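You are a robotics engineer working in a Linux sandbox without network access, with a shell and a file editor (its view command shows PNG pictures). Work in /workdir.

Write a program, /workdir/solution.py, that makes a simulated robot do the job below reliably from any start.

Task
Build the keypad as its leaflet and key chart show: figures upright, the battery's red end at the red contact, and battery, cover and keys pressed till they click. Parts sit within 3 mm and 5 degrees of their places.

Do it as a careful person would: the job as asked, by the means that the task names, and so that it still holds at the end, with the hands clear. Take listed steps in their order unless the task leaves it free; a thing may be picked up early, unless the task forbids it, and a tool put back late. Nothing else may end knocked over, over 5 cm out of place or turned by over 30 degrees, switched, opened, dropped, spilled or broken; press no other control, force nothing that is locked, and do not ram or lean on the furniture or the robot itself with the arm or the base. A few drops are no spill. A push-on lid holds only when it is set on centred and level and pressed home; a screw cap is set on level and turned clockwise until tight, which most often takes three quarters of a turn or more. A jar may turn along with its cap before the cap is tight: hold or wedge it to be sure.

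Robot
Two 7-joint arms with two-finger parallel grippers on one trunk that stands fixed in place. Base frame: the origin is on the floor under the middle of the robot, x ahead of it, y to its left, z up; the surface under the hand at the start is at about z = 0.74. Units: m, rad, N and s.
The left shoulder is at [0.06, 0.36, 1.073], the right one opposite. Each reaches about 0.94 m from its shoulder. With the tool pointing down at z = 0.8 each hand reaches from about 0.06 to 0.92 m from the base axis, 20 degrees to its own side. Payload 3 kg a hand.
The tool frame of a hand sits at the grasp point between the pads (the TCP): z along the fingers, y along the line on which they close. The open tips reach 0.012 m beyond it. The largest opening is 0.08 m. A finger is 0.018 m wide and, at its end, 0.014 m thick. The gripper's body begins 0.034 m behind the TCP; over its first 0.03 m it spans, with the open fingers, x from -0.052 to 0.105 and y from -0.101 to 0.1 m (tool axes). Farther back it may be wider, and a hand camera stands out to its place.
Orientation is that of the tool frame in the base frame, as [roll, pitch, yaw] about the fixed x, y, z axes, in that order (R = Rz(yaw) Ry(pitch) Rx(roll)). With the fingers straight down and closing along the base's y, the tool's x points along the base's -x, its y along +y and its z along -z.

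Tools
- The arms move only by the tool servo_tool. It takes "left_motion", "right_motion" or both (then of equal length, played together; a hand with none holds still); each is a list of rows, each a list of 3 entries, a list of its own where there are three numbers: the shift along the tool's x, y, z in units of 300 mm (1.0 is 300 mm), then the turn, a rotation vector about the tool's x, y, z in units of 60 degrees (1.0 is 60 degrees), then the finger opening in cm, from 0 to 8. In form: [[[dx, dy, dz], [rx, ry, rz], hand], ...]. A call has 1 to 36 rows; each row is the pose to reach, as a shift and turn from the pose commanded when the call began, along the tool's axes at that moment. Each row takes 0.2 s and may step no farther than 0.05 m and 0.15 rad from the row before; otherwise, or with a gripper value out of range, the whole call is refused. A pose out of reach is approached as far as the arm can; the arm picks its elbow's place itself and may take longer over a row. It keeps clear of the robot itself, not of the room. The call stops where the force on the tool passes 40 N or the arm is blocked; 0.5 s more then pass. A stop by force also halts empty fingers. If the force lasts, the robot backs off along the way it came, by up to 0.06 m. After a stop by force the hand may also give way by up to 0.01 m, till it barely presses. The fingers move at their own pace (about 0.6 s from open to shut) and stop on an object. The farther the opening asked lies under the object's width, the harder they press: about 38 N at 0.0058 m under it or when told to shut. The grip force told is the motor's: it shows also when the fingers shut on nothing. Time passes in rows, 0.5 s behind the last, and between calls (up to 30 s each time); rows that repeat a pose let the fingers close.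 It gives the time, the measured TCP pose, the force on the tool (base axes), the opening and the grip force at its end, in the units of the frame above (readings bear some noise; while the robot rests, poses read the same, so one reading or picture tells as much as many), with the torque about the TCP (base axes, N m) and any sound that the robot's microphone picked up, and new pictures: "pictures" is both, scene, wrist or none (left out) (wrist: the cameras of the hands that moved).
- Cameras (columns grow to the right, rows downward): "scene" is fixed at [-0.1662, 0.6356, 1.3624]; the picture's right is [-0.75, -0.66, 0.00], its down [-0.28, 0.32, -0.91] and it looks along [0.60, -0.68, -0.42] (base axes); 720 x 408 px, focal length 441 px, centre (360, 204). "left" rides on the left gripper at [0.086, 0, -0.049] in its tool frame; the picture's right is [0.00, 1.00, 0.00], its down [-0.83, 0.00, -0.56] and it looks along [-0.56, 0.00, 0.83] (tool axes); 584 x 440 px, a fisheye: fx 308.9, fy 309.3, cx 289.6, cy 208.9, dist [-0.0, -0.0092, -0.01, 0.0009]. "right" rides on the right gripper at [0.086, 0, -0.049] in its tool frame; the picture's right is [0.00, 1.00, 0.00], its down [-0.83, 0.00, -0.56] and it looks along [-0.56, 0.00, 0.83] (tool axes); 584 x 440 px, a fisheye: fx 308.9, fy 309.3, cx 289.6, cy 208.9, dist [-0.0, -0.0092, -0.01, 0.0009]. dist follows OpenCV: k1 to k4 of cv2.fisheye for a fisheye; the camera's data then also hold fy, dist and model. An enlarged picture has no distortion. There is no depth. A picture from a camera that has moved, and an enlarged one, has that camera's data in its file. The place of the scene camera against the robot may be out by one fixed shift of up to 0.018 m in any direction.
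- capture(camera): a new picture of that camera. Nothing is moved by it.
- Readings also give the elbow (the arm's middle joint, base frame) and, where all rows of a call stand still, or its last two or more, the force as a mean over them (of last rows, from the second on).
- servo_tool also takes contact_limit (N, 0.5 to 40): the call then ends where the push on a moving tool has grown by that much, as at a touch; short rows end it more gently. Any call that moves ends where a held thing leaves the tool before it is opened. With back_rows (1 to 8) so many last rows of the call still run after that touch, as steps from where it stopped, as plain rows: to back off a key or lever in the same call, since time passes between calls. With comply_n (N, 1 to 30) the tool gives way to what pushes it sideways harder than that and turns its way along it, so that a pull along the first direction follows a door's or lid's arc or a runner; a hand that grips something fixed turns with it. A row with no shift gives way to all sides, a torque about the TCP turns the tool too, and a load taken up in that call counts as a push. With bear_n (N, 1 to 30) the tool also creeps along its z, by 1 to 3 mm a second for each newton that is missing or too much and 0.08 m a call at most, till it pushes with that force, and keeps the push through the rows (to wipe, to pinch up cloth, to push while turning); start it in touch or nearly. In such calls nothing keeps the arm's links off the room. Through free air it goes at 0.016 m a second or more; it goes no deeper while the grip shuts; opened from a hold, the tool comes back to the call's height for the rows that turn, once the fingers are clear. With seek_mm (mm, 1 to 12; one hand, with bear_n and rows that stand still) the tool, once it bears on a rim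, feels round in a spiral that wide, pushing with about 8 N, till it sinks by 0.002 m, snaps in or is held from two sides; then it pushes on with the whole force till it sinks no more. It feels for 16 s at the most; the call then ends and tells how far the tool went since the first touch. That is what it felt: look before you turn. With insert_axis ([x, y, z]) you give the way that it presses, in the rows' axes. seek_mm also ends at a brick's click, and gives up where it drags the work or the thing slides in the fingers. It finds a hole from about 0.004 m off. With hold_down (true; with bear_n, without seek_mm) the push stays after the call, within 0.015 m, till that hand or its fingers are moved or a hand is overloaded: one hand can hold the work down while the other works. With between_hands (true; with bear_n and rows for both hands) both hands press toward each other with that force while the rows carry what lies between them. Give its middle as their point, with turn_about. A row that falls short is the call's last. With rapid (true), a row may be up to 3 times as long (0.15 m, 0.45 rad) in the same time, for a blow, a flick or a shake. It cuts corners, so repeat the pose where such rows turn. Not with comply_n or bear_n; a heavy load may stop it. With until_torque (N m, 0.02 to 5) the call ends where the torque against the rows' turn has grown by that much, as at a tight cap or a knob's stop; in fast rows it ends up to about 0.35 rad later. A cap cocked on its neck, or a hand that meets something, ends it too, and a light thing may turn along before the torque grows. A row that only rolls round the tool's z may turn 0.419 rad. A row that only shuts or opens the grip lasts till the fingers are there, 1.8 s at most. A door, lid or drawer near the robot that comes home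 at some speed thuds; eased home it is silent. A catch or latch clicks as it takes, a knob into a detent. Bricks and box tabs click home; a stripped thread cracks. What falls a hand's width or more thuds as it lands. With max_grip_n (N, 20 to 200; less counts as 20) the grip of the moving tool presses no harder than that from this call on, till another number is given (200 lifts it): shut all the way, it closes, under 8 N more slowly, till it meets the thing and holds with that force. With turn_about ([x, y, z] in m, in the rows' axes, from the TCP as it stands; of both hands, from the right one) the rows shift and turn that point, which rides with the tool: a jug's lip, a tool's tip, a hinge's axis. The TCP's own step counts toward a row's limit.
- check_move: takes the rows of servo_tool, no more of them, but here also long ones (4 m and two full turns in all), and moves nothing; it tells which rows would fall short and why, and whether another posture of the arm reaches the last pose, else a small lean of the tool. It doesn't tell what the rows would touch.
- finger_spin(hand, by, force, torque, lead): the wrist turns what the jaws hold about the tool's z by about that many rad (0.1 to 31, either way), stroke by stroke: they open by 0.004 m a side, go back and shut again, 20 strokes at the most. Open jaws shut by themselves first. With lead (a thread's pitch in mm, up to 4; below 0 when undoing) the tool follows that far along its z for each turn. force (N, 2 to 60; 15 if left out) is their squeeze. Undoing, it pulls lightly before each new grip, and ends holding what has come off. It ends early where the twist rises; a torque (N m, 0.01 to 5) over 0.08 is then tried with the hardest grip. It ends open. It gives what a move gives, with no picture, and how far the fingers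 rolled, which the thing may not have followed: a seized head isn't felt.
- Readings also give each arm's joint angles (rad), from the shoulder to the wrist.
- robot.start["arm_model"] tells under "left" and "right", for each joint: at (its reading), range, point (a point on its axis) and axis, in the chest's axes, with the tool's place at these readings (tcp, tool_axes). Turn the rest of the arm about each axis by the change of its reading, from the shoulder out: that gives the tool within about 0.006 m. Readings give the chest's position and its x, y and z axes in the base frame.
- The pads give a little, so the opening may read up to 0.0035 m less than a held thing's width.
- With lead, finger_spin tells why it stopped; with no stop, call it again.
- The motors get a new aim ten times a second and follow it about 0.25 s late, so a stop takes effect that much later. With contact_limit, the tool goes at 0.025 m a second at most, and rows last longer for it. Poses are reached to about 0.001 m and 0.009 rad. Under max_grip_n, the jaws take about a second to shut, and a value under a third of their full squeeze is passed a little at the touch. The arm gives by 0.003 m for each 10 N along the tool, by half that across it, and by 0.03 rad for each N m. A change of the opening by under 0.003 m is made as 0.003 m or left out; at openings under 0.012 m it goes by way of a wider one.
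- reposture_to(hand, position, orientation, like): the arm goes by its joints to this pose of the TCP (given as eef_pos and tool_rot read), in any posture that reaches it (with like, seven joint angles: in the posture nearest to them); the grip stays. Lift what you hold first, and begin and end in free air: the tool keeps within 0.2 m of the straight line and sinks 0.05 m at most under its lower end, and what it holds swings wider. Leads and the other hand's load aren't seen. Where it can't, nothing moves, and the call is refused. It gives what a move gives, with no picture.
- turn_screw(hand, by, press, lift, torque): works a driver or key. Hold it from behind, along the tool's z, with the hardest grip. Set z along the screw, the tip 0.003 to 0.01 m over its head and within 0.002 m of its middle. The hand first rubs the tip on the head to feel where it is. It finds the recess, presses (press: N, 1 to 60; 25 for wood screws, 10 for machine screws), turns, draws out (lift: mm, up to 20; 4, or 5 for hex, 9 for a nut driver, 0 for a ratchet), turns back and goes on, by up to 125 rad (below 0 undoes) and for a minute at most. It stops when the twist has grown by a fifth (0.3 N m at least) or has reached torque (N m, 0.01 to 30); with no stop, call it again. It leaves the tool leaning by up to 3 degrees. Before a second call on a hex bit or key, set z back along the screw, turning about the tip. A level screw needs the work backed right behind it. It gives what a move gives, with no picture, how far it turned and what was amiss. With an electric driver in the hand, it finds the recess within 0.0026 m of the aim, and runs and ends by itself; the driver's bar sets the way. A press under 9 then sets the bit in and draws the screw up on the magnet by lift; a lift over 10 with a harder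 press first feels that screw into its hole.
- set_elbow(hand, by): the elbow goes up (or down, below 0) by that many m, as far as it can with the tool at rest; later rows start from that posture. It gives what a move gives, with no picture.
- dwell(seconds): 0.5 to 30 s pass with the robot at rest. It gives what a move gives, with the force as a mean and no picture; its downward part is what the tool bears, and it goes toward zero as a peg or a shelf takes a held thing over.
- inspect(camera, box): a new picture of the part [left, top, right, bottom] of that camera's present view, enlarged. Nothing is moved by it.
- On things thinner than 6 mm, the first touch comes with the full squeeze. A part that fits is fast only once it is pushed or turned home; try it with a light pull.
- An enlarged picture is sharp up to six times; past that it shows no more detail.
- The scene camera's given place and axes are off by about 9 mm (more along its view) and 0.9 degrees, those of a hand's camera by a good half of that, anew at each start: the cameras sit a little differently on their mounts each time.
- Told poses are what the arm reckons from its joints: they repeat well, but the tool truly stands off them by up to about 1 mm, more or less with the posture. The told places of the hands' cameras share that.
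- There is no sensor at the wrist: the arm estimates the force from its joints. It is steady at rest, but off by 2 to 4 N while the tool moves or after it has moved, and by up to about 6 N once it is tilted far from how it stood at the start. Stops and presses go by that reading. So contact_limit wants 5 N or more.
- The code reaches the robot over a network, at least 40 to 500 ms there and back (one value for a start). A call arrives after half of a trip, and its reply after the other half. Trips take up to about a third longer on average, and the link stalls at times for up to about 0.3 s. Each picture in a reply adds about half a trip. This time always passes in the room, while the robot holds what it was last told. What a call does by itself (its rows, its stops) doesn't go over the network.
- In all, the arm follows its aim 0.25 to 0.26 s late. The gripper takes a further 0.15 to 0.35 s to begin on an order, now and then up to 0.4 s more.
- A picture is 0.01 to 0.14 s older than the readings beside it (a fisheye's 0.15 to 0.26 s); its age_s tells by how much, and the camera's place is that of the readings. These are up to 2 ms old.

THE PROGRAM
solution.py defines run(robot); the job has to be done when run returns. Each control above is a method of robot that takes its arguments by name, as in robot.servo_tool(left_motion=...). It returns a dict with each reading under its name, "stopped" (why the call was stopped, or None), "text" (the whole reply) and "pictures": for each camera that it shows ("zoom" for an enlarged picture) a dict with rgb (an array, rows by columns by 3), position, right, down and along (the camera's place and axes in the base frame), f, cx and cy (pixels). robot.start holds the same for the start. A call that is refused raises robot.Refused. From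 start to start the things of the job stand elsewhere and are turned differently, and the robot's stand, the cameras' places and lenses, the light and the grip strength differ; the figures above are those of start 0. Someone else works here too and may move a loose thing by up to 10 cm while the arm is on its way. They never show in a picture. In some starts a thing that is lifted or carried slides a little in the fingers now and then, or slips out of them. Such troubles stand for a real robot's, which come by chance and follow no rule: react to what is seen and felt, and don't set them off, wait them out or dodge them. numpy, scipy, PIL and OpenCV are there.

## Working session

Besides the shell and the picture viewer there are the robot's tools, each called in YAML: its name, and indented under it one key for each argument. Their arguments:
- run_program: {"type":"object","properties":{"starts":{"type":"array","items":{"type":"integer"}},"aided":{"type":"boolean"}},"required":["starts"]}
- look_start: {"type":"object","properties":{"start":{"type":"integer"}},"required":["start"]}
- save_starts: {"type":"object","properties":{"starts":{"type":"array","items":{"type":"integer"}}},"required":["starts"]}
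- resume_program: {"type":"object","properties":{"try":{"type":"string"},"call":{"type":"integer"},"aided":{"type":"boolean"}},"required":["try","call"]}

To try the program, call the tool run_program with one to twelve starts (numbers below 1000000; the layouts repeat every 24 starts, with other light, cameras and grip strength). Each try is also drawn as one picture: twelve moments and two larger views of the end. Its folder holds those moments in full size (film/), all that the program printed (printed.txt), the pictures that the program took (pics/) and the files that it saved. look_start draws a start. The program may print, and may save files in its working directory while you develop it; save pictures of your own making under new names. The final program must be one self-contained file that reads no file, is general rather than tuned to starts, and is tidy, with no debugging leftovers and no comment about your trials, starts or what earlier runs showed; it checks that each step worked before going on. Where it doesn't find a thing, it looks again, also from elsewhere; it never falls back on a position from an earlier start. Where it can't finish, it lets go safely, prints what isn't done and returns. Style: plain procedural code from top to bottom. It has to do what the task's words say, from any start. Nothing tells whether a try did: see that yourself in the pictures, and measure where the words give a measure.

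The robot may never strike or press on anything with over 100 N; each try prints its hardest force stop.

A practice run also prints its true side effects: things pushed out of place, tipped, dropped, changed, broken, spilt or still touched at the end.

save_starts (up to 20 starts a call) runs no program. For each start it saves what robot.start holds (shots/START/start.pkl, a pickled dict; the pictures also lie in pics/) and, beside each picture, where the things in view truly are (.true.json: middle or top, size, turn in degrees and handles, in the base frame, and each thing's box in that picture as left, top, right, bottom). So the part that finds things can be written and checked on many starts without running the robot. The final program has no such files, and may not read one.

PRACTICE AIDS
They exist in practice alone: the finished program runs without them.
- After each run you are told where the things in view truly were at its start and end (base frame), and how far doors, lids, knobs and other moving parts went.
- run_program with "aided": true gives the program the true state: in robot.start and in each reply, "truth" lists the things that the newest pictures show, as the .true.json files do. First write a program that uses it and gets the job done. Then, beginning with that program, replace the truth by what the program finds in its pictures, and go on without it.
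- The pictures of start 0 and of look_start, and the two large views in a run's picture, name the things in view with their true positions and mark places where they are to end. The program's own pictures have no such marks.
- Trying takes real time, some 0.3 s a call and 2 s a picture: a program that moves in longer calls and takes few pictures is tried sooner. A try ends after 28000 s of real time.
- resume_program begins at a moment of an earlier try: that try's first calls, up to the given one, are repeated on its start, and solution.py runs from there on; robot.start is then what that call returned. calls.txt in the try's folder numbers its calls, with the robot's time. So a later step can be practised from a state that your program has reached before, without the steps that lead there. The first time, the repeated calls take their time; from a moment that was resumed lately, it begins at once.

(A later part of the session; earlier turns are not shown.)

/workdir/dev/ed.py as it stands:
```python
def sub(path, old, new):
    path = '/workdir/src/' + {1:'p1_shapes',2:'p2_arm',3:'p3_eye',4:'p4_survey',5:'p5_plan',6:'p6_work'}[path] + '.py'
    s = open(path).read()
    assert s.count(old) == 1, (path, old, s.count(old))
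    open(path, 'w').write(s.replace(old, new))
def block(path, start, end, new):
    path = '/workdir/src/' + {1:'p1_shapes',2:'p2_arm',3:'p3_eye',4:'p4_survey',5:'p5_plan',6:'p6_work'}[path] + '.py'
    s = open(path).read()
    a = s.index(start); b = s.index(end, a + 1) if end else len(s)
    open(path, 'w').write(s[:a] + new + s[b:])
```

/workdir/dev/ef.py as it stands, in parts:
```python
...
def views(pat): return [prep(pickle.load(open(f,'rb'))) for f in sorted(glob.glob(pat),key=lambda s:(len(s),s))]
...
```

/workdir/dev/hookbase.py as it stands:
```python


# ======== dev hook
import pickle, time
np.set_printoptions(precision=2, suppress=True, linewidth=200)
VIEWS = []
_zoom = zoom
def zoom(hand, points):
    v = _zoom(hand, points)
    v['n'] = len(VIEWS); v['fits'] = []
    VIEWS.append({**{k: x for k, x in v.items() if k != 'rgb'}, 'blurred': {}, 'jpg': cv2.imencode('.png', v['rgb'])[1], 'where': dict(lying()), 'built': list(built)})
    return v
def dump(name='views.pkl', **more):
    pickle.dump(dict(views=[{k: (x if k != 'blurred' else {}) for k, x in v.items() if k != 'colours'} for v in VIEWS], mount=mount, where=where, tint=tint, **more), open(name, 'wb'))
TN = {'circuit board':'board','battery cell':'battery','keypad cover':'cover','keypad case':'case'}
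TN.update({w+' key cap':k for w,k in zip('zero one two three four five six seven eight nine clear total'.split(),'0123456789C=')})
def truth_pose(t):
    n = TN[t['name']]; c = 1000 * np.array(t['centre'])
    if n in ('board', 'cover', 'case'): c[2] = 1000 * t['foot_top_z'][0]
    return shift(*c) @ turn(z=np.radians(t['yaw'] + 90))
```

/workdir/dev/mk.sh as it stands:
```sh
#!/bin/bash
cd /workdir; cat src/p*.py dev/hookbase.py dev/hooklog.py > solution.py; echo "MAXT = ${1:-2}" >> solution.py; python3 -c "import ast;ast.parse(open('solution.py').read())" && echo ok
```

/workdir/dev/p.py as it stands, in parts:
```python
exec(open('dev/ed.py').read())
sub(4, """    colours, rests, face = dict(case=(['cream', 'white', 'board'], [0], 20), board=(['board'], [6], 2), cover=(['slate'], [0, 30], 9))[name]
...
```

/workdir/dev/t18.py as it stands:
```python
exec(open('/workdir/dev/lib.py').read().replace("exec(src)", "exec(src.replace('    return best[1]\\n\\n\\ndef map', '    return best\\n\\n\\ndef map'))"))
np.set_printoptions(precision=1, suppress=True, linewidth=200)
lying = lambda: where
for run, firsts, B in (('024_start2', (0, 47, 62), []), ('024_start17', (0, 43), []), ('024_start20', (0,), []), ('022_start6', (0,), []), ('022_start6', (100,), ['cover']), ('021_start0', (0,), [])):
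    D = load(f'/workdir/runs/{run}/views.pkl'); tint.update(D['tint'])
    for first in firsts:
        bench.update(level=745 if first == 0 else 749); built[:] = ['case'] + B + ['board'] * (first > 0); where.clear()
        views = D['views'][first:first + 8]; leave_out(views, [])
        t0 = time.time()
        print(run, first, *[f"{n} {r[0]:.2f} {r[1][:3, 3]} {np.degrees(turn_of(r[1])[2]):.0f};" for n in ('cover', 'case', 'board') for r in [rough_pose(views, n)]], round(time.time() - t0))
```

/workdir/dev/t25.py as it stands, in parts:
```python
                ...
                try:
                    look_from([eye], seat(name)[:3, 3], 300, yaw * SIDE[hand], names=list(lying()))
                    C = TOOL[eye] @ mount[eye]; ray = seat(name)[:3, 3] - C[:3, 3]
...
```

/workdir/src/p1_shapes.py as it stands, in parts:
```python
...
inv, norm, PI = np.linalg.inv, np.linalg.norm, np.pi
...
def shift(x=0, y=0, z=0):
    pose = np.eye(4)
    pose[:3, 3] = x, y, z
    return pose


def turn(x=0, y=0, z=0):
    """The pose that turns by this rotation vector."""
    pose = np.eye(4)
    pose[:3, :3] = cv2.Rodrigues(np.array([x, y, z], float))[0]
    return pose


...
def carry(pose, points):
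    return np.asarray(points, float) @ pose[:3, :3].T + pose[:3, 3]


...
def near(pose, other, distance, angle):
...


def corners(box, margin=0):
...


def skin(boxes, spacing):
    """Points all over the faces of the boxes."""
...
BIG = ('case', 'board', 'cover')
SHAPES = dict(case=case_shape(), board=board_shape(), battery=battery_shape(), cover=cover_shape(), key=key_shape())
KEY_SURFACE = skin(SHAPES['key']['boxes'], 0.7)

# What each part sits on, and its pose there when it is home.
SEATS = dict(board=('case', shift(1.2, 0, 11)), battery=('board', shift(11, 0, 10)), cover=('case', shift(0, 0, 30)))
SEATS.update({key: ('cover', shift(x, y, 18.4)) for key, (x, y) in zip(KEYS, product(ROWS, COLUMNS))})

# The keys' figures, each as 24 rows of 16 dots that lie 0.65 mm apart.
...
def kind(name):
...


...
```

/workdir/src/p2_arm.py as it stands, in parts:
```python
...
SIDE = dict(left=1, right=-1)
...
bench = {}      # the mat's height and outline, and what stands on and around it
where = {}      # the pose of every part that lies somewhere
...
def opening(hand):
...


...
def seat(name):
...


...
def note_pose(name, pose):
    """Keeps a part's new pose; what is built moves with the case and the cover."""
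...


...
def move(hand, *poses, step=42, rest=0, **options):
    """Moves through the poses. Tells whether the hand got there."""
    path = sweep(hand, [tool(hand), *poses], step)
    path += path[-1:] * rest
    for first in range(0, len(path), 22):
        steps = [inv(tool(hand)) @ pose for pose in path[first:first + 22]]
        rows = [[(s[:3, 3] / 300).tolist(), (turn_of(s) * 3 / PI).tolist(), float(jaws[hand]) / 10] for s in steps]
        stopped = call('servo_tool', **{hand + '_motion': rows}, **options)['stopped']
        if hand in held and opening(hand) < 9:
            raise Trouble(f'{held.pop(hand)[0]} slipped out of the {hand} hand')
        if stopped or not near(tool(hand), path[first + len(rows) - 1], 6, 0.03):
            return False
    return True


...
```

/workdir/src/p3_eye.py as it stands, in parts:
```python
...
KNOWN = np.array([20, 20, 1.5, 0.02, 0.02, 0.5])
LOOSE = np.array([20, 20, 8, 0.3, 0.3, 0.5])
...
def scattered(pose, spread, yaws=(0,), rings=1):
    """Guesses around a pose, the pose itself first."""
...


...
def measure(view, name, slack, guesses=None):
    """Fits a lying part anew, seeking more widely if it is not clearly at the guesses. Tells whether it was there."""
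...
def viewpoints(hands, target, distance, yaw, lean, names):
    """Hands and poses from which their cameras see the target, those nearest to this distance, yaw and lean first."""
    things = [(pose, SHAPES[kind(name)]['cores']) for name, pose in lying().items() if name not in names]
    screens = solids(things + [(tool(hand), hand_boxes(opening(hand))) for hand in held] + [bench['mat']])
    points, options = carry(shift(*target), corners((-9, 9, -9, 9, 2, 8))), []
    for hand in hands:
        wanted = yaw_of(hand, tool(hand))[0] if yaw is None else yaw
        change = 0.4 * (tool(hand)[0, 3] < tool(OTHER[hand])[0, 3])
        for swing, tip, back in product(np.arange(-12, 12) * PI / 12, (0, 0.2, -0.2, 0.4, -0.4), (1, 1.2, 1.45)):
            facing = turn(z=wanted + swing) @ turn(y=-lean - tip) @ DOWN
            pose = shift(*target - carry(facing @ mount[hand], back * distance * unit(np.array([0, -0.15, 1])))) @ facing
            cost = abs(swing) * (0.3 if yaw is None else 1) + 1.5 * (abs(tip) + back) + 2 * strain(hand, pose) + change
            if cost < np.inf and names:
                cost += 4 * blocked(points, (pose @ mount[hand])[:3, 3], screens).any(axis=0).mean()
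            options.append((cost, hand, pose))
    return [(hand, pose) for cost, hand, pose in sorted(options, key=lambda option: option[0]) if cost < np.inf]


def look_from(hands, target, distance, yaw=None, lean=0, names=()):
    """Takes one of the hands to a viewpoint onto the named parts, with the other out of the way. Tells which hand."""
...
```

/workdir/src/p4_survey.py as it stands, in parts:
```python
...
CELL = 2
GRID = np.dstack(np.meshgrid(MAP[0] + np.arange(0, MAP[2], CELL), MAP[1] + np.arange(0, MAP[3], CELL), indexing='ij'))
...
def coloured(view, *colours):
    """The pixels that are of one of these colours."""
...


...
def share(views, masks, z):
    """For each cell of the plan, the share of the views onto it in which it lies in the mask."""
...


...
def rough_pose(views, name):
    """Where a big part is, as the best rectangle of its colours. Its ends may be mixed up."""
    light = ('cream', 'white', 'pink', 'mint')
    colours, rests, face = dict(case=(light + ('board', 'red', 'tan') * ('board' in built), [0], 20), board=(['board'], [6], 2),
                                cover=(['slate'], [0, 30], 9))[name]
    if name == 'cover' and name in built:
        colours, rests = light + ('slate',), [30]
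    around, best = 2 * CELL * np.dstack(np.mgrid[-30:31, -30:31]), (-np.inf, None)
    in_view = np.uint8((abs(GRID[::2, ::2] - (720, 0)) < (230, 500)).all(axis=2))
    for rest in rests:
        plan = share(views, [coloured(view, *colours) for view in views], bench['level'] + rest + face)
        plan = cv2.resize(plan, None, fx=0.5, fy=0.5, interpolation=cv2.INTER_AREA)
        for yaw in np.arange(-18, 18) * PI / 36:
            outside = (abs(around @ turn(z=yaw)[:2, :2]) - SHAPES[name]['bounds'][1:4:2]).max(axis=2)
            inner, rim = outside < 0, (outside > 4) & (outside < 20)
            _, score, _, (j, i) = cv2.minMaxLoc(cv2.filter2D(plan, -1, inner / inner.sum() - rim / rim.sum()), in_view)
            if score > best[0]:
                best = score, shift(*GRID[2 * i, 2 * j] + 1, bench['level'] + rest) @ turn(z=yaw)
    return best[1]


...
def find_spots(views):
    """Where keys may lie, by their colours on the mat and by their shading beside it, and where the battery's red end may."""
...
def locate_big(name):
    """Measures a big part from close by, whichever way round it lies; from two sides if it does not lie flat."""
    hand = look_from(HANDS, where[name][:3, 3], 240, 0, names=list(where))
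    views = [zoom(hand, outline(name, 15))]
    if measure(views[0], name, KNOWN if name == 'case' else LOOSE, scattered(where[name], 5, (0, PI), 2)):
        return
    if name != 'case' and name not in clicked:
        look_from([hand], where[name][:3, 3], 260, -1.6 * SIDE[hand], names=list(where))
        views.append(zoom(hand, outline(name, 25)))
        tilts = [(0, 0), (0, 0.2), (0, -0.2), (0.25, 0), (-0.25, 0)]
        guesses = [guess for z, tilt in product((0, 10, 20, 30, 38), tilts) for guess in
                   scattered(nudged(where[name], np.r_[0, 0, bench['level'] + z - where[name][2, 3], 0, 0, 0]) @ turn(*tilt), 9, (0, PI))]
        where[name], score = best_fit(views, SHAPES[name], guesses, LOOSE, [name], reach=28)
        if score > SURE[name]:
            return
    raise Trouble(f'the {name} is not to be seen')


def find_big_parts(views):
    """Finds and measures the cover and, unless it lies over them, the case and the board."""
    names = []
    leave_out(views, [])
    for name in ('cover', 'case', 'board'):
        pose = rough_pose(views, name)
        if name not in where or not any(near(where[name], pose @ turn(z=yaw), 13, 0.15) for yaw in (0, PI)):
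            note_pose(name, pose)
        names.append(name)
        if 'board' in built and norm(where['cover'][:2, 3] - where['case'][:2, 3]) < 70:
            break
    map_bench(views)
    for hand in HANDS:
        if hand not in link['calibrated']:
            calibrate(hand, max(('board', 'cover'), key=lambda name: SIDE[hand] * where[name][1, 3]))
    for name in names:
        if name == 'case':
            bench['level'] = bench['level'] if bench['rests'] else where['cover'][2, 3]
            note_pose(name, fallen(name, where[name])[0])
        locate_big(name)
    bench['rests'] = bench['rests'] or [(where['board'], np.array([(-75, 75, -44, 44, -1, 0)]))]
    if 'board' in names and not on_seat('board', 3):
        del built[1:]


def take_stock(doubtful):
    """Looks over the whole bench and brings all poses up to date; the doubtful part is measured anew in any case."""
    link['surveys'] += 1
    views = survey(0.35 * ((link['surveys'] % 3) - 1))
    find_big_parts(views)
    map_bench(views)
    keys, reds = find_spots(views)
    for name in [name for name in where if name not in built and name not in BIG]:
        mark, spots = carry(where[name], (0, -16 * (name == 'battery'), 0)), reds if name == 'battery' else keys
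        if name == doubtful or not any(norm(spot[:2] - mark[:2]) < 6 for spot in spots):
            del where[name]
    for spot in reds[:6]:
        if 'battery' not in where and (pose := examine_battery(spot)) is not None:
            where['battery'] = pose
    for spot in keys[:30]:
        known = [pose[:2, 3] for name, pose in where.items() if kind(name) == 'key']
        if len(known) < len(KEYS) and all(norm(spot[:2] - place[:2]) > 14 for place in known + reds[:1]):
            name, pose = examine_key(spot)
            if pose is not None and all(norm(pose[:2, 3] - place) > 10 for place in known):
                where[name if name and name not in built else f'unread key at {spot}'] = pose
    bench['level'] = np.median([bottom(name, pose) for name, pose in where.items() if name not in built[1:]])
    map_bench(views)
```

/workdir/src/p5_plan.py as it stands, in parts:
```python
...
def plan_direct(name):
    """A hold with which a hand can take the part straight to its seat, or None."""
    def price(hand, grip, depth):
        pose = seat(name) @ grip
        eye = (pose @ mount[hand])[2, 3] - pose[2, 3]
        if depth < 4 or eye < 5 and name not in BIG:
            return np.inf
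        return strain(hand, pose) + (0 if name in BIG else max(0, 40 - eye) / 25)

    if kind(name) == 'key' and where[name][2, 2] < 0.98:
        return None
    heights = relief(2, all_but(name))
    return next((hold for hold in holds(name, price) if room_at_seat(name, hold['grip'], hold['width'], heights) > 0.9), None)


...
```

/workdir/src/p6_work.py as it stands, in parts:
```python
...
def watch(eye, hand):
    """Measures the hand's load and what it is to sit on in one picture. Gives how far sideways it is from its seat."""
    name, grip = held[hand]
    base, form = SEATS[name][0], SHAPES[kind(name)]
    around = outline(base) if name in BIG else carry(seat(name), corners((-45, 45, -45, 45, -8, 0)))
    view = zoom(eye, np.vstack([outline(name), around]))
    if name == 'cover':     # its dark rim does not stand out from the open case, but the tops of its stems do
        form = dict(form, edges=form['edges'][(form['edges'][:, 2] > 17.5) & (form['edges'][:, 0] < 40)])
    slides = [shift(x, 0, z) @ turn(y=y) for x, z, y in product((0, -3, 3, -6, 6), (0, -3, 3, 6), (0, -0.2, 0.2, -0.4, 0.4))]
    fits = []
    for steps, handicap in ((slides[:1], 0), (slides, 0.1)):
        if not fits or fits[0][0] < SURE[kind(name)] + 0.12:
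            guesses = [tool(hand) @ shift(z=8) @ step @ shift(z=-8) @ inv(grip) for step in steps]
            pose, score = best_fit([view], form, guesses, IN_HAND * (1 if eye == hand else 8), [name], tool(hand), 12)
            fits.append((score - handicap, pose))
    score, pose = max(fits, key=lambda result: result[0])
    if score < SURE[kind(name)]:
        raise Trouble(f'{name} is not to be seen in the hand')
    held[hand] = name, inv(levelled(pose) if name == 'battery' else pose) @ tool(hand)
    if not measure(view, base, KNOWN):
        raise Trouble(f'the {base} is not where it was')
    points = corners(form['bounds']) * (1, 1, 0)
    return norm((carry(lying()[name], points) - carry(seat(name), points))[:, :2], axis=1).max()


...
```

```bash
cd /workdir; cat > /tmp/e.py <<'EOF'
exec(open('dev/ed.py').read())
sub(1, """KEY_SURFACE = skin(SHAPES['key']['boxes'], 0.7)
""", """KEY_SURFACE = skin(SHAPES['key']['boxes'], 0.7)

# The edges by which a carried part is measured. The cover's dark rim is lost against the open case, so its stems serve.
MARKS = {name: form['edges'] for name, form in SHAPES.items()}
MARKS['cover'] = MARKS['cover'][(MARKS['cover'][:, 2] > 17.5) & (MARKS['cover'][:, 0] < 40)]
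""")
sub(6, """    if name == 'cover':     # its dark rim does not stand out from the open case, but the tops of its stems do
        form = dict(form, edges=form['edges'][(form['edges'][:, 2] > 17.5) & (form['edges'][:, 0] < 40)])
""", "")
sub(6, "base, form = SEATS[name][0], SHAPES[kind(name)]\n", "base, form = SEATS[name][0], dict(SHAPES[kind(name)], edges=MARKS[kind(name)])\n")
sub(6, "look_from([eye], seat(name)[:3, 3], 300, yaw * SIDE[hand], names=list(lying()))", "look_from([eye], carry(lying()[name], MARKS[name][::7, :3]), 300, yaw * SIDE[hand], names=list(lying()))")
sub(3, '''"""Hands and poses from which their cameras see the target, those nearest to this distance, yaw and lean first."""''',
 '''"""Hands and poses from which their cameras see the target (a point or many), the nearest to what is asked first."""''')
sub(3, "    points, options = carry(shift(*target), corners((-9, 9, -9, 9, 2, 8))), []\n", "    points, options = target if target.ndim > 1 else target + corners((-9, 9, -9, 9, 2, 8)), []\n    target = np.atleast_2d(target).mean(axis=0)\n")
sub(5, "if depth < 4 or eye < 5 and name not in BIG:", "if depth < 4 or (pose[1, 2] * SIDE[hand] > 0.2 if name in BIG else eye < 5):")
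sub(5, '''"""A hold with which a hand can take the part straight to its seat, or None."""''', '''"""A hold with which a hand can take the part straight to its seat and leave a view of it, or None."""''')
sub(2, "if hand in held and opening(hand) < 9:\n            raise", "if hand in held and (opening(hand) < 9 or 'left the tool' in (stopped or '')):\n            raise")
sub(4, "('board', 'red', 'tan') * ('board' in built)", "('board', 'red', 'tan')")
sub(4, """        if name not in where or not any(near(where[name], pose @ turn(z=yaw), 13, 0.15) for yaw in (0, PI)):
            note_pose(name, pose)
""", """        if name in where and pose[:3, 0] @ where[name][:3, 0] < 0:
            pose = pose @ turn(z=PI)
        if name not in where or not near(where[name], pose, 13, 0.15):
            note_pose(name, pose)
""")
sub(4, """    if measure(views[0], name, KNOWN if name == 'case' else LOOSE, scattered(where[name], 5, (0, PI), 2)):
""", """    yaws = (0,) if name == 'case' and bench['rests'] else (0, PI)     # only the empty case tells its ends apart
    if measure(views[0], name, KNOWN if name == 'case' else LOOSE, scattered(where[name], 5, yaws, 2)):
""")
sub(4, """    for spot in keys[:30]:
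""", """    for spot in sorted(keys[:30], key=lambda spot: all(norm(spot[:2] - place) > 12 for place in last_places)):
""")
sub(4, """    keys, reds = find_spots(views)
""", """    keys, reds = find_spots(views)
    last_places = [pose[:2, 3] for pose in where.values()]
""")
EOF
python3 /tmp/e.py; sed -i "s/look_from(\[eye\], seat(name)\[:3, 3\], 300/look_from([eye], carry(lying()[name], MARKS[name][::7, :3]), 300/" dev/t25.py; (ulimit -v 3000000; timeout 550 python3 dev/t25.py $(seq 0 11) > /tmp/a.txt 2>&1 &  timeout 550 python3 dev/t25.py $(seq 12 23) > /tmp/b.txt 2>&1; wait); cat /tmp/a.txt /tmp/b.txt | sed 's/board l c[^c]*cover/.. cover/'; timeout 100 python3 dev/t18.py | cut -c1-200
```

```text
0 .. cover r c0.2 z[ 0.1  0.  -1. ] y[0. 1. 0.] [407 az-54 vis0.6] [335 az-104 vis0.3] [408 az-45 vis0.6]
1 .. cover r c3.1 z[ 0.   0.6 -0.8] y[-1. -0.  0.] [353 az-65 vis1.0] [350 az-85 vis1.0] [416 az-29 vis1.0]
2 >board:l0.8(1s) board r c0.0 z[-0.  0. -1.] y[-0. -1. -0.] [401 az-57 vis0.9] [341 az-79 vis0.9] [401 az-47 vis0.9] cover r c0.5 z[ 0.  0. -1.] y[0. 1. 0.] [407 az-54 vis0.4] [399 az-90 vis0.4] [483 az-45 vis0.4]
3 .. cover r c0.2 z[ 0.1  0.  -1. ] y[0. 1. 0.] [407 az-54 vis0.6] [335 az-104 vis0.3] [408 az-45 vis0.6]
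4 .. cover r c0.1 z[ 0.  0. -1.] y[0. 1. 0.] [409 az-40 vis0.7] [405 az-60 vis0.7] [408 az-45 vis0.7]
5 .. cover r c0.8 z[ 0.  0. -1.] y[-0.  1.  0.] [409 az-40 vis0.7] [405 az-60 vis0.7] [408 az-45 vis0.7]
6 .. cover l c2.8 z[ 0.  -0.6 -0.8] y[ 1. -0.  0.] [350 az52 vis1.0] [349 az59 vis1.0] [351 az43 vis0.9]
7 .. cover r c1.0 z[ 0.  0. -1.] y[-0.  1.  0.] [334 az-113 vis0.7] [335 az-104 vis0.5] [408 az-45 vis0.4]
8 .. cover r c1.1 z[ 0.4 -0.  -0.9] y[-0.  1.  0.] [334 az-113 vis0.4] [402 az-104 vis0.4] [485 az-31 vis0.3]
9 .. cover l c1.2 z[-0.3 -0.  -1. ] y[ 0. -1.  0.] [345 az53 vis0.9] [406 az74 vis0.9] [406 az44 vis0.9]
10 .. cover r c0.2 z[ 0.1  0.  -1. ] y[0. 1. 0.] [407 az-54 vis0.6] [335 az-104 vis0.3] [408 az-45 vis0.6]
11 .. cover r c0.8 z[ 0.1  0.  -1. ] y[-0.  1.  0.] [407 az-54 vis0.6] [335 az-104 vis0.3] [408 az-45 vis0.6]
12 .. cover r c0.1 z[ 0.  0. -1.] y[0. 1. 0.] [409 az-40 vis0.7] [405 az-60 vis0.7] [408 az-45 vis0.7]
13 .. cover:r1.9(0s) cover l c1.8 z[-0.1 -0.  -1. ] y[0. 1. 0.] [345 az53 vis1.0] [336 az89 vis1.0] [344 az58 vis1.0]
14 .. cover r c0.2 z[ 0.1  0.  -1. ] y[0. 1. 0.] [407 az-54 vis0.6] [335 az-104 vis0.3] [408 az-45 vis0.6]
15 .. cover r c0.7 z[ 0.4  0.  -0.9] y[0. 1. 0.] [334 az-113 vis0.4] [332 az-119 vis0.6] [333 az-118 vis0.5]
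16 .. cover r c0.7 z[ 0.4  0.  -0.9] y[0. 1. 0.] [334 az-113 vis0.4] [332 az-119 vis0.6] [333 az-118 vis0.5]
17 .. cover r c0.2 z[ 0.1  0.  -1. ] y[0. 1. 0.] [407 az-54 vis0.6] [335 az-104 vis0.3] [408 az-45 vis0.6]
18 .. cover r c1.8 z[-0.  -0.1 -1. ] y[-1.  0.  0.] [407 az-54 vis0.5] [395 az-105 vis0.5] [406 az-59 vis0.5]
19 .. cover r c0.4 z[ 0.3  0.  -1. ] y[0. 1. 0.] [407 az-54 vis0.5] [402 az-104 vis0.4] [408 az-45 vis0.4]
20 >board:l0.8(1s) board r c0.2 z[-0. -0. -1.] y[ 0.  1. -0.] [401 az-57 vis0.9] [341 az-79 vis0.9] [401 az-47 vis0.9] cover r c0.1 z[ 0.  0. -1.] y[0. 1. 0.] [407 az-54 vis0.7] [405 az-60 vis0.7] [408 az-45 vis0.7]
21 .. cover r c0.1 z[ 0.  0. -1.] y[0. 1. 0.] [409 az-40 vis0.7] [405 az-60 vis0.7] [408 az-45 vis0.7]
22 .. cover r c0.2 z[ 0.1  0.  -1. ] y[0. 1. 0.] [407 az-54 vis0.6] [335 az-104 vis0.3] [408 az-45 vis0.6]
23 .. cover r c0.7 z[ 0.4  0.  -0.9] y[0. 1. 0.] [334 az-113 vis0.4] [332 az-119 vis0.6] [333 az-118 vis0.5]
024_start2 0 cover 0.86 [ 829. -333.  745.] -45; case 0.73 [817.  27. 745.] 0; board 0.77 [817.  27. 751.] 0; 2
024_start2 47 cover 0.87 [ 829. -329.  749.] -45; case 0.72 [ 741. -145.  749.] 0; board 0.61 [657.  27. 755.] -90; 2
024_start2 62 cover 0.87 [ 829. -329.  749.] -45; case 0.67 [ 745. -141.  749.] 0; board 0.47 [ 593. -125.  755.] -90; 2
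024_start17 0 cover 0.86 [ 817. -117.  745.] 0; case 0.75 [817. 223. 745.] 0; board 0.78 [817. 227. 751.] 0; 2
024_start17 43 cover 0.88 [ 813. -117.  749.] 0; case 0.72 [741.  59. 749.] 0; board 0.62 [ 637. -157.  755.] 0; 2
024_start20 0 cover 0.88 [ 793. -361.  745.] -90; case 0.73 [817.  23. 745.] 0; board 0.74 [817.  27. 751.] 0; 2
022_start6 0 cover 0.86 [865. -33. 745.] 70; case 0.76 [869. 319. 745.] 0; board 0.78 [865. 327. 751.] 0; 2
022_start6 100 cover 0.78 [789. 155. 779.] 0; case 0.33 [789. 499. 749.] 0; board 0.13 [ 529. -461.  755.] 40; 2
021_start0 0 cover 0.86 [ 817. -117.  745.] 0; case 0.78 [817. 219. 745.] 0; board 0.80 [817. 227. 751.] 0; 2
```

```bash
cd /workdir; cat > /tmp/e.py <<'EOF'
exec(open('dev/ed.py').read())
block(4, "def rough_pose(views, name):", "def map_bench", '''def rough_pose(views, name):
    """Where a big part is, as the best rectangle of its colours; of the case only the walls count. Its ends may be mixed up."""
    colours, rests, face = dict(case=(['cream', 'white'], [0], 22), board=(['board'], [6], 2), cover=(['slate'], [0, 30], 9))[name]
    if name == 'cover' and name in built:
        colours, rests = ['slate', 'cream', 'white', 'pink', 'mint'], [30]
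    around, best = 2 * CELL * np.dstack(np.mgrid[-30:31, -30:31]), (-np.inf, None)
    in_view = np.uint8((abs(GRID[::2, ::2] - (720, 0)) < (230, 500)).all(axis=2))
    for rest in rests:
        plan = share(views, [coloured(view, *colours) for view in views], bench['level'] + rest + face)
        plan = cv2.resize(plan, None, fx=0.5, fy=0.5, interpolation=cv2.INTER_AREA)
        for yaw in np.arange(-18, 18) * PI / 36:
            outside = (abs(around @ turn(z=yaw)[:2, :2]) - SHAPES[name]['bounds'][1:4:2]).max(axis=2)
            inner, rim = (outside < 0) & (outside > (-10 if name == 'case' else -99)), (outside > 4) & (outside < 20)
            _, score, _, (j, i) = cv2.minMaxLoc(cv2.filter2D(plan, -1, inner / inner.sum() - rim / rim.sum()), in_view)
            if score > best[0]:
                best = score, shift(*GRID[2 * i, 2 * j] + 1, bench['level'] + rest) @ turn(z=yaw)
    return best[1]


''')
EOF
python3 /tmp/e.py
sed -i "s/for run, firsts, B in (/for run, firsts, B in (('025_start2', (58, 68), []), ('026_start1', (0, 48, 60, 70), []), ('026_start15', (0, 44, 73), []), /" dev/t18.py; (ulimit -v 3000000; timeout 300 python3 dev/t18.py | cut -c1-200); grep -n "watch (left, right\|place (r" runs/026_start2/log.txt | head -8 | cut -c1-200
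```

```text
025_start2 58 cover 0.84 [ 749. -301.  749.] 0; case 0.67 [ 741. -145.  749.] 0; board 0.51 [ 741. -145.  755.] 0; 2
025_start2 68 cover 0.85 [ 749. -301.  749.] 0; case 0.64 [ 741. -145.  749.] 0; board 0.42 [ 741. -145.  755.] 0; 2
026_start1 0 cover 0.87 [869. -61. 745.] -90; case 0.70 [793. 151. 745.] 0; board 0.82 [865. 327. 751.] 0; 2
026_start1 48 cover 0.89 [765. -61. 749.] -30; case 0.59 [789. 155. 749.] 0; board 0.50 [789. 155. 755.] 0; 2
026_start1 60 cover 0.88 [765. -61. 749.] -30; case 0.59 [789. 155. 749.] 0; board 0.50 [789. 155. 755.] 0; 2
026_start1 70 cover 0.88 [765. -61. 749.] -30; case 0.59 [789. 155. 749.] 0; board 0.51 [789. 155. 755.] 0; 2
026_start15 0 cover 0.87 [813. -17. 745.] 0; case 0.71 [741. 151. 745.] 0; board 0.81 [813. 327. 751.] 0; 2
026_start15 44 cover 0.87 [813. -17. 749.] 0; case 0.62 [741. 155. 749.] 0; board 0.42 [737. 155. 755.] 0; 2
026_start15 73 cover 0.87 [813. -17. 749.] 0; case 0.59 [741. 151. 749.] 0; board 0.45 [737. 155. 755.] 0; 2
024_start2 0 cover 0.86 [ 829. -333.  745.] -45; case 0.71 [ 741. -141.  745.] 0; board 0.77 [817.  27. 751.] 0; 2
024_start2 47 cover 0.87 [ 829. -329.  749.] -45; case 0.73 [ 741. -145.  749.] 0; board 0.61 [657.  27. 755.] -90; 3
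024_start2 62 cover 0.87 [ 829. -329.  749.] -45; case 0.71 [ 741. -145.  749.] 0; board 0.47 [ 593. -125.  755.] -90; 2
024_start17 0 cover 0.86 [ 817. -117.  745.] 0; case 0.72 [741.  51. 745.] 0; board 0.78 [817. 227. 751.] 0; 2
024_start17 43 cover 0.88 [ 813. -117.  749.] 0; case 0.73 [741.  63. 749.] 0; board 0.62 [ 637. -157.  755.] 0; 2
024_start20 0 cover 0.88 [ 793. -361.  745.] -90; case 0.71 [ 741. -141.  745.] 0; board 0.74 [817.  27. 751.] 0; 2
022_start6 0 cover 0.86 [865. -33. 745.] 70; case 0.70 [793. 151. 745.] 0; board 0.78 [865. 327. 751.] 0; 2
022_start6 100 cover 0.78 [789. 155. 779.] 0; case 0.34 [ 825. -425.  749.] 0; board 0.13 [ 529. -461.  755.] 40; 2
021_start0 0 cover 0.86 [ 817. -117.  745.] 0; case 0.71 [741.  51. 745.] 0; board 0.80 [817. 227. 751.] 0; 2
27:[ 102    220s] place (right, 53.80)
28:[ 105    229s]  = watch (left, right) 2.76 [ 1.33 -1.65 53.38 -0.1  -0.25 -0.43]sc [0.75, 0.91] v37err [ 0.  -0.6 -0.2] [-0.1 -0.2 -0.4] tilt 0
29:[ 113    238s]  = watch (left, right) 0.39 [-0.22 -0.14 13.83 -0.02 -0.14  0.09]sc [0.79, 0.93] v38err [-0.4  0.1  0.5] [ 0.1 -0.1  0.1] tilt 0
33:[ 128    268s] place (right, 14.00)
55:[ 202    407s] place (right, 62.20)
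56:[ 205    415s]  = watch (left, right) 0.81 [-0.76 -0.15 33.92 -0.72 -0.13 -0.03]sc [0.98, 0.88] v50err [-0.5  0.4  0.6] [-0.5 -0.1 -0. ] tilt 1
57:[ 209    419s]  = watch (left, right) 0.74 [ 0.19  0.46 10.35 -0.14  0.43 -0.14]sc [0.99, 0.81, 0.82] v51err [-0.6  0.8  0.5] [0.2 0.1 0. ] tilt 0
64:[ 229    455s] place (right, 20.00)
```

```bash
cd /workdir; dev/mk.sh 6
```

```text
ok
```

run_program:
  starts: [1,15,13]
  aided: true

```text
start 1: the program ran to its end; ended at 420 s after 225 calls; force stops 0; side effects: none; picture: runs/027_start1/film.png
truly, at the start (base frame, m): circuit board middle [0.866, 0.325, 0.77], turned -90.0 degrees; battery cell middle [0.767, 0.449, 0.756], turned -76.0 degrees; keypad cover middle [0.868, -0.058, 0.76], turned -179.0 degrees; seven key cap middle [0.723, 0.271, 0.756], turned -19.0 degrees; eight key cap middle [0.622, 0.151, 0.756], turned 57.0 degrees; nine key cap middle [0.665, 0.221, 0.756], turned 6.0 degrees; four key cap middle [0.631, -0.107, 0.756], turned -102.0 degrees; five key cap middle [0.673, 0.263, 0.756], turned 75.0 degrees; six key cap middle [0.787, 0.066, 0.756], turned -58.0 degrees; one key cap middle [0.663, 0.156, 0.756], turned -104.0 degrees; two key cap middle [0.623, 0.284, 0.756], turned -117.0 degrees; three key cap middle [0.921, 0.207, 0.756], turned -83.0 degrees; zero key cap middle [0.681, 0.069, 0.756], turned 177.0 degrees; clear key cap middle [0.616, 0.373, 0.756], turned 74.0 degrees; total key cap middle [0.635, 0.497, 0.75], turned -47.0 degrees; peg middle [0.67, -0.22, 0.746], turned 5.0 degrees
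truly, at the end (base frame, m): circuit board middle [0.791, 0.154, 0.771], turned -90.0 degrees; battery cell middle [0.802, 0.154, 0.77], turned -90.0 degrees; keypad cover middle [0.79, 0.154, 0.791], turned -90.0 degrees; seven key cap middle [0.723, 0.271, 0.756], turned -19.0 degrees; eight key cap middle [0.622, 0.151, 0.756], turned 57.0 degrees; nine key cap middle [0.665, 0.221, 0.756], turned 6.0 degrees; four key cap middle [0.631, -0.107, 0.756], turned -102.0 degrees; five key cap middle [0.673, 0.263, 0.756], turned 75.0 degrees; six key cap middle [0.787, 0.066, 0.756], turned -58.0 degrees; one key cap middle [0.663, 0.156, 0.756], turned -104.0 degrees; two key cap middle [0.623, 0.284, 0.756], turned -117.0 degrees; three key cap middle [0.658, -0.001, 0.756], turned -121.0 degrees; zero key cap middle [0.681, 0.069, 0.756], turned 177.0 degrees; clear key cap middle [0.616, 0.373, 0.756], turned 74.0 degrees; total key cap middle [0.635, 0.497, 0.75], turned -47.0 degrees
stopped by hook
[ 193    384s]  !! the right hand could not rise sc [] v51
[ 199    393s] !! the right hand could not rise sc [] v51
[ 204    398s] !! the right hand could not rise sc [] v51
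[ 209    404s] !! the right hand could not rise sc [] v51
[ 214    409s] !! the right hand could not rise sc [] v51
[ 219    414s] !! the right hand could not rise sc [] v51
[ 225    420s] !! the right hand could not rise sc [] v51
built 3 real 608 views 52 {'dwell': (7, 9), 'servo': (164, 421), 'inspe': (52, 135), 'set_e': (2, 3)} swivel 168 cpu 41

start 15: the program ran to its end; ended at 637 s after 320 calls; force stops 0; side effects: none; picture: runs/027_start15/film.png
truly, at the start (base frame, m): circuit board middle [0.816, 0.325, 0.77], turned -90.0 degrees; battery cell middle [0.697, 0.267, 0.756], turned -4.0 degrees; keypad cover middle [0.815, -0.015, 0.76], turned -90.0 degrees; seven key cap middle [0.589, 0.293, 0.756], turned -31.0 degrees; eight key cap middle [0.788, 0.063, 0.756], turned -132.0 degrees; nine key cap middle [0.715, 0.229, 0.756], turned 6.0 degrees; four key cap middle [0.58, 0.032, 0.756], turned -31.0 degrees; five key cap middle [0.58, 0.482, 0.753], turned 38.0 degrees; six key cap middle [0.657, -0.026, 0.756], turned -20.0 degrees; one key cap middle [0.698, 0.049, 0.756], turned 125.0 degrees; two key cap middle [0.875, 0.443, 0.756], turned 9.0 degrees; three key cap middle [0.607, -0.042, 0.756], turned -36.0 degrees; zero key cap middle [0.876, 0.143, 0.756], turned -162.0 degrees; clear key cap middle [0.744, 0.432, 0.756], turned 19.0 degrees; total key cap middle [0.585, 0.195, 0.756], turned 121.0 degrees; peg middle [0.62, 0.52, 0.746], turned -6.0 degrees
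truly, at the end (base frame, m): circuit board middle [0.741, 0.155, 0.771], turned -90.0 degrees; battery cell middle [0.752, 0.155, 0.77], turned -90.0 degrees; keypad cover middle [0.74, 0.155, 0.791], turned -90.0 degrees; seven key cap middle [0.589, 0.293, 0.756], turned -31.0 degrees; eight key cap middle [0.788, 0.063, 0.756], turned -132.0 degrees; nine key cap middle [0.715, 0.229, 0.756], turned 6.0 degrees; four key cap middle [0.58, 0.032, 0.756], turned -31.0 degrees; five key cap middle [0.658, -0.095, 0.756], turned -2.0 degrees; six key cap middle [0.657, -0.026, 0.756], turned -20.0 degrees; one key cap middle [0.698, 0.049, 0.756], turned 125.0 degrees; two key cap middle [0.637, 0.049, 0.756], turned -76.0 degrees; three key cap middle [0.607, -0.042, 0.756], turned -36.0 degrees; zero key cap middle [0.621, 0.099, 0.756], turned 180.0 degrees; clear key cap middle [0.744, 0.432, 0.756], turned 19.0 degrees; total key cap middle [0.585, 0.195, 0.756], turned 121.0 degrees; keypad case middle [0.74, 0.155, 0.767], turned -90.0 degrees
stopped by hook
[ 123    254s]  !! the fingers did not shut on battery sc [] v42
[ 224    464s]   !! 0 slipped out of the left hand sc [] v64
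[ 300    617s]  !! the right hand could not rise sc [] v86
[ 305    622s] !! the right hand could not rise sc [] v86
[ 310    627s] !! the right hand could not rise sc [] v86
[ 315    632s] !! the right hand could not rise sc [] v86
[ 320    637s] !! the right hand could not rise sc [] v86
built 3 real 901 views 87 {'dwell': (7, 9), 'servo': (221, 619), 'inspe': (87, 186), 'set_e': (5, 7)} swivel 175 cpu 82

start 13: the program ran to its end; ended at 765 s after 349 calls; force stops 0; side effects: none; picture: runs/027_start13/film.png
truly, at the start (base frame, m): circuit board middle [0.816, 0.325, 0.77], turned -90.0 degrees; battery cell middle [0.606, 0.359, 0.756], turned -156.0 degrees; keypad cover middle [0.831, -0.048, 0.76], turned 138.0 degrees; seven key cap middle [0.696, 0.463, 0.756], turned -150.0 degrees; eight key cap middle [0.701, -0.072, 0.756], turned 116.0 degrees; nine key cap middle [0.906, 0.147, 0.756], turned 22.0 degrees; four key cap middle [0.566, -0.002, 0.756], turned -165.0 degrees; five key cap middle [0.855, 0.244, 0.756], turned 126.0 degrees; six key cap middle [0.625, -0.049, 0.756], turned -73.0 degrees; one key cap middle [0.571, 0.449, 0.756], turned 6.0 degrees; two key cap middle [0.851, 0.456, 0.756], turned 5.0 degrees; three key cap middle [0.867, 0.106, 0.756], turned -26.0 degrees; zero key cap middle [0.582, -0.163, 0.756], turned 85.0 degrees; clear key cap middle [0.613, 0.307, 0.756], turned 172.0 degrees; total key cap middle [0.603, 0.097, 0.756], turned -37.0 degrees; peg middle [0.62, -0.22, 0.746], turned 5.0 degrees
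truly, at the end (base frame, m): circuit board middle [0.742, 0.154, 0.771], turned -90.0 degrees; battery cell middle [0.753, 0.154, 0.77], turned -90.0 degrees; keypad cover middle [0.74, 0.155, 0.791], turned -90.0 degrees; seven key cap middle [0.652, 0.017, 0.756], turned -88.0 degrees; eight key cap middle [0.701, -0.072, 0.756], turned 116.0 degrees; nine key cap middle [0.732, 0.014, 0.756], turned -119.0 degrees; four key cap middle [0.566, -0.002, 0.756], turned -165.0 degrees; five key cap middle [0.855, 0.244, 0.756], turned 126.0 degrees; six key cap middle [0.625, -0.049, 0.756], turned -73.0 degrees; one key cap middle [0.571, 0.449, 0.756], turned 6.0 degrees; two key cap middle [0.851, 0.456, 0.756], turned 5.0 degrees; zero key cap middle [0.582, -0.163, 0.756], turned 86.0 degrees; clear key cap middle [0.613, 0.307, 0.756], turned 172.0 degrees; total key cap middle [0.603, 0.097, 0.756], turned -37.0 degrees; keypad case middle [0.74, 0.155, 0.767], turned -90.0 degrees; green kit board middle [0.84, 0.155, 0.828], turned -90.0 degrees
stopped by hook
[ 111    242s]   !! the battery does not lie as it did sc [0.89] v39
[ 149    335s]   !! the battery does not lie as it did sc [0.91] v54
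[ 189    434s]   !! the battery does not lie as it did sc [0.88] v69
[ 327    735s]     SLID cover [2.2  0.23 1.52] tilt 0 open 38.0 seen [1.97 1.77 1.4 ]
[ 334    748s]  !! the right hand could not rise sc [] v96
[ 339    754s] !! the right hand could not rise sc [] v96
[ 344    759s] !! the right hand could not rise sc [] v96
[ 349    765s] !! the right hand could not rise sc [] v96
built 3 real 1040 views 97 {'dwell': (7, 10), 'servo': (236, 739), 'inspe': (97, 205), 'set_e': (9, 12)} swivel 180 cpu 75
```

```bash
cd /workdir; cut -c1-250 runs/027_start1/log.txt | sed -n '/pick (cover/,$p' | head -40; cut -c1-250 runs/027_start15/log.txt | sed -n '/place (right, 62/,$p' | head -20
```

```text
[ 164    331s] pick (cover, {hand: right, grip: <[-53.5 -29.5  27.3] [-108.  108.   33.]>, width: 39.20, opening: 46.20, cost: 3.28})
[ 167    341s]  = look_again (right, cover) None <[867.2 -58.9 748.9] [ -1.   0. -89.]>sc [0.73] v49err [-0.8 -0.9 -0.1] [-0.1  0.6  0.1] tilt 0
[ 176    354s] place (right, 39.20)
[ 177    358s]    ~ servo_tool right swivel -58 [ 0.07  1.34  0.91  1.01 -0.46  0.77 -1.  ] [738. 124. 842.] dt 4
[ 179    363s]  = watch (left, right) 1.96 [ 1.51 -1.12 33.55  0.12  0.23 -0.05]sc [0.99, 0.98] v50err [-0.2 -1.3  0.9] [ 0.3 -0.  -0. ] tilt 0
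[ 180    364s]    ~ servo_tool right swivel -57 [ 0.07  1.33  0.9   1.02 -0.46  0.77 -0.99] [736. 125. 842.] dt 1
[ 181    365s]    ~ servo_tool right swivel -58 [ 0.07  1.33  0.9   1.03 -0.46  0.75 -0.99] [736. 126. 842.] dt 1
[ 182    367s]    ~ servo_tool right swivel -58 [ 0.08  1.38  0.9   0.99 -0.45  0.74 -1.02] [736. 125. 817.] dt 2
[ 183    368s]    ~ servo_tool right swivel -58 [ 0.1   1.38  0.89  0.98 -0.46  0.76 -1.01] [736. 127. 818.] dt 1
[ 184    369s]    ~ servo_tool right swivel -59 [ 0.09  1.38  0.89  0.99 -0.46  0.75 -1.02] [736. 124. 818.] dt 1
[ 185    370s]    ~ servo_tool right swivel -59 [ 0.09  1.38  0.89  0.98 -0.46  0.75 -1.01] [736. 126. 818.] dt 1
[ 186    370s]  = watch (left, right) 0.71 [ 0.06  0.68 10.05 -0.21 -0.43  0.02]sc [0.98, 0.71, 0.76] v51err [-1.2 -0.5  1.1] [-0.1 -0.2 -0.1] tilt 0
[ 187    372s]    ~ servo_tool right swivel -59 [ 0.09  1.4   0.89  0.97 -0.45  0.75 -1.02] [736. 125. 809.] dt 2
[ 188    374s]    ~ servo_tool right swivel -59 [ 0.09  1.4   0.89  0.97 -0.45  0.75 -1.02] [736. 125. 809.] dt 1
[ 190    381s]    ~ servo_tool right swivel -60 [ 0.24  1.1   0.96  0.55 -0.36  1.33 -0.92] [ 737.  124. 1136.] dt 2
[ 190    381s]    ~ right hand out of reach, approached as far as the arm can: row 6 (row 6: the arm would meet the other arm; short by 0.006 m and 0.0 rad)
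[ 191    382s]    ~ servo_tool right swivel -60 [ 0.24  1.1   0.96  0.55 -0.36  1.33 -0.92] [ 737.  124. 1136.] dt 1
[ 191    382s]    ~ right hand out of reach, approached as far as the arm can: row 1 (row 1: the arm would meet the other arm; short by 0.012 m and 0.0 rad)
[ 192    383s]    ~ servo_tool right swivel -60 [ 0.24  1.1   0.96  0.55 -0.36  1.33 -0.92] [ 737.  124. 1136.] dt 1
[ 192    383s]    ~ right hand out of reach, approached as far as the arm can: row 1 (row 1: the arm would meet the other arm; short by 0.012 m and 0.0 rad)
[ 193    384s]    ~ servo_tool right swivel -60 [ 0.24  1.1   0.96  0.55 -0.36  1.33 -0.92] [ 737.  124. 1136.] dt 1
[ 193    384s]    ~ right hand out of reach, approached as far as the arm can: row 1 (row 1: the arm would meet the other arm; short by 0.012 m and 0.0 rad)
[ 193    384s]  !! the right hand could not rise sc [] v51
Looking again: the right hand could not rise.
[ 196    390s]   ~ right hand out of reach, approached as far as the arm can: row 2 (row 2: the arm is stretched; short by 0.013 m and 0.0 rad)
[ 197    391s]   ~ servo_tool right swivel 149 [ 0.34  1.07  0.71  0.42 -0.14  1.38 -0.95] [ 734.  122. 1157.] dt 1
[ 197    391s]   ~ right hand out of reach, approached as far as the arm can: row 2 (row 2: the arm is stretched; short by 0.012 m and 0.0 rad)
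[ 198    392s]   ~ servo_tool right swivel 168 [ 0.33  1.05  0.72  0.45 -0.15  1.38 -0.95] [ 733.  121. 1162.] dt 1
[ 198    392s]   ~ right hand out of reach, approached as far as the arm can: row 1 (row 1: the arm is stretched; short by 0.008 m and 0.0 rad)
[ 199    393s]   ~ servo_tool right swivel 149 [ 0.35  1.07  0.69  0.4  -0.13  1.4  -0.95] [ 732.  121. 1165.] dt 1
[ 199    393s]   ~ right hand out of reach, approached as far as the arm can: row 1 (row 1: the arm is stretched; short by 0.008 m and 0.0 rad)
[ 199    393s] !! the right hand could not rise sc [] v51
Looking again: the right hand could not rise.
[ 201    395s]   ~ right hand out of reach, approached as far as the arm can: row 1 (row 1: the arm is stretched; short by 0.009 m and 0.0 rad)
[ 202    396s]   ~ right hand out of reach, approached as far as the arm can: row 1 (row 1: the arm is stretched; short by 0.009 m and 0.0 rad)
[ 203    397s]   ~ right hand out of reach, approached as far as the arm can: row 1 (row 1: the arm is stretched; short by 0.009 m and 0.0 rad)
[ 204    398s]   ~ right hand out of reach, approached as far as the arm can: row 1 (row 1: the arm is stretched; short by 0.009 m and 0.0 rad)
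[ 204    398s] !! the right hand could not rise sc [] v51
Looking again: the right hand could not rise.
[ 206    401s]   ~ right hand out of reach, approached as far as the arm can: row 1 (row 1: the arm is stretched; short by 0.009 m and 0.0 rad)
[ 276    585s] place (right, 62.20)
[ 280    594s]  = watch (left, right) 1.47 [ 0.02 -0.93 33.23 -0.35  0.23 -0.34]sc [0.96, 0.88] v83err [-1.3 -0.3  0.4] [-0.1 -0.2 -0.1] tilt 0
[ 285    599s]  = watch (left, right) 1.18 [-0.48 -0.48 10.03 -0.43 -0.2   0.29]sc [0.87, 0.91] v84err [-0.5 -1.   0.3] [ 0.1 -0.3  0.4] tilt 0
[ 289    602s]  = watch (left, right) 1.18 [-0.48 -0.85  9.77 -0.11  0.21 -0.11]sc [0.86, 0.9] v85err [-1.4 -0.2  0.1] [0.4 0.1 0. ] tilt 0
[ 293    605s]  = watch (left, right) 0.99 [ 0.03  0.27 10.2   0.06 -1.1   0.41]sc [0.85, 0.83] v86err [-1.4 -0.1  0.5] [ 0.6 -0.2  0. ] tilt 1
[ 297    615s]    ~ servo_tool right swivel -167 [ 0.84  1.1  -0.52  0.44  0.22  1.31  0.67] [ 731.  153. 1094.] dt 1
[ 297    615s]    ~ right hand out of reach, approached as far as the arm can: row 3 (row 3: the arm is stretched; short by 0.013 m and 0.0 rad)
[ 298    616s]    ~ servo_tool right swivel -170 [ 0.84  1.1  -0.52  0.44  0.21  1.32  0.67] [ 730.  153. 1099.] dt 1
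[ 298    616s]    ~ right hand out of reach, approached as far as the arm can: row 1 (row 1: the arm is stretched; short by 0.006 m and 0.0 rad)
[ 299    616s]    ~ servo_tool right swivel -174 [ 0.85  1.08 -0.52  0.45  0.21  1.32  0.66] [ 729.  152. 1104.] dt 1
[ 299    616s]    ~ right hand out of reach, approached as far as the arm can: row 1 (row 1: the arm is stretched; short by 0.007 m and 0.0 rad)
[ 300    617s]    ~ servo_tool right swivel -175 [ 0.85  1.08 -0.52  0.45  0.21  1.32  0.66] [ 729.  152. 1105.] dt 1
[ 300    617s]    ~ right hand out of reach, approached as far as the arm can: row 1 (row 1: the arm is stretched; short by 0.011 m and 0.0 rad)
[ 300    617s]  !! the right hand could not rise sc [] v86
Looking again: the right hand could not rise.
[ 302    620s]   ~ servo_tool right swivel -174 [ 0.85  1.08 -0.52  0.45  0.21  1.32  0.66] [ 729.  152. 1104.] dt 1
[ 302    620s]   ~ right hand out of reach, approached as far as the arm can: row 1 (row 1: the arm is stretched; short by 0.011 m and 0.0 rad)
[ 303    621s]   ~ servo_tool right swivel -174 [ 0.85  1.08 -0.52  0.45  0.21  1.32  0.66] [ 729.  152. 1104.] dt 1
[ 303    621s]   ~ right hand out of reach, approached as far as the arm can: row 1 (row 1: the arm is stretched; short by 0.011 m and 0.0 rad)
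[ 304    621s]   ~ servo_tool right swivel -174 [ 0.85  1.08 -0.52  0.45  0.21  1.32  0.66] [ 729.  152. 1104.] dt 1
```

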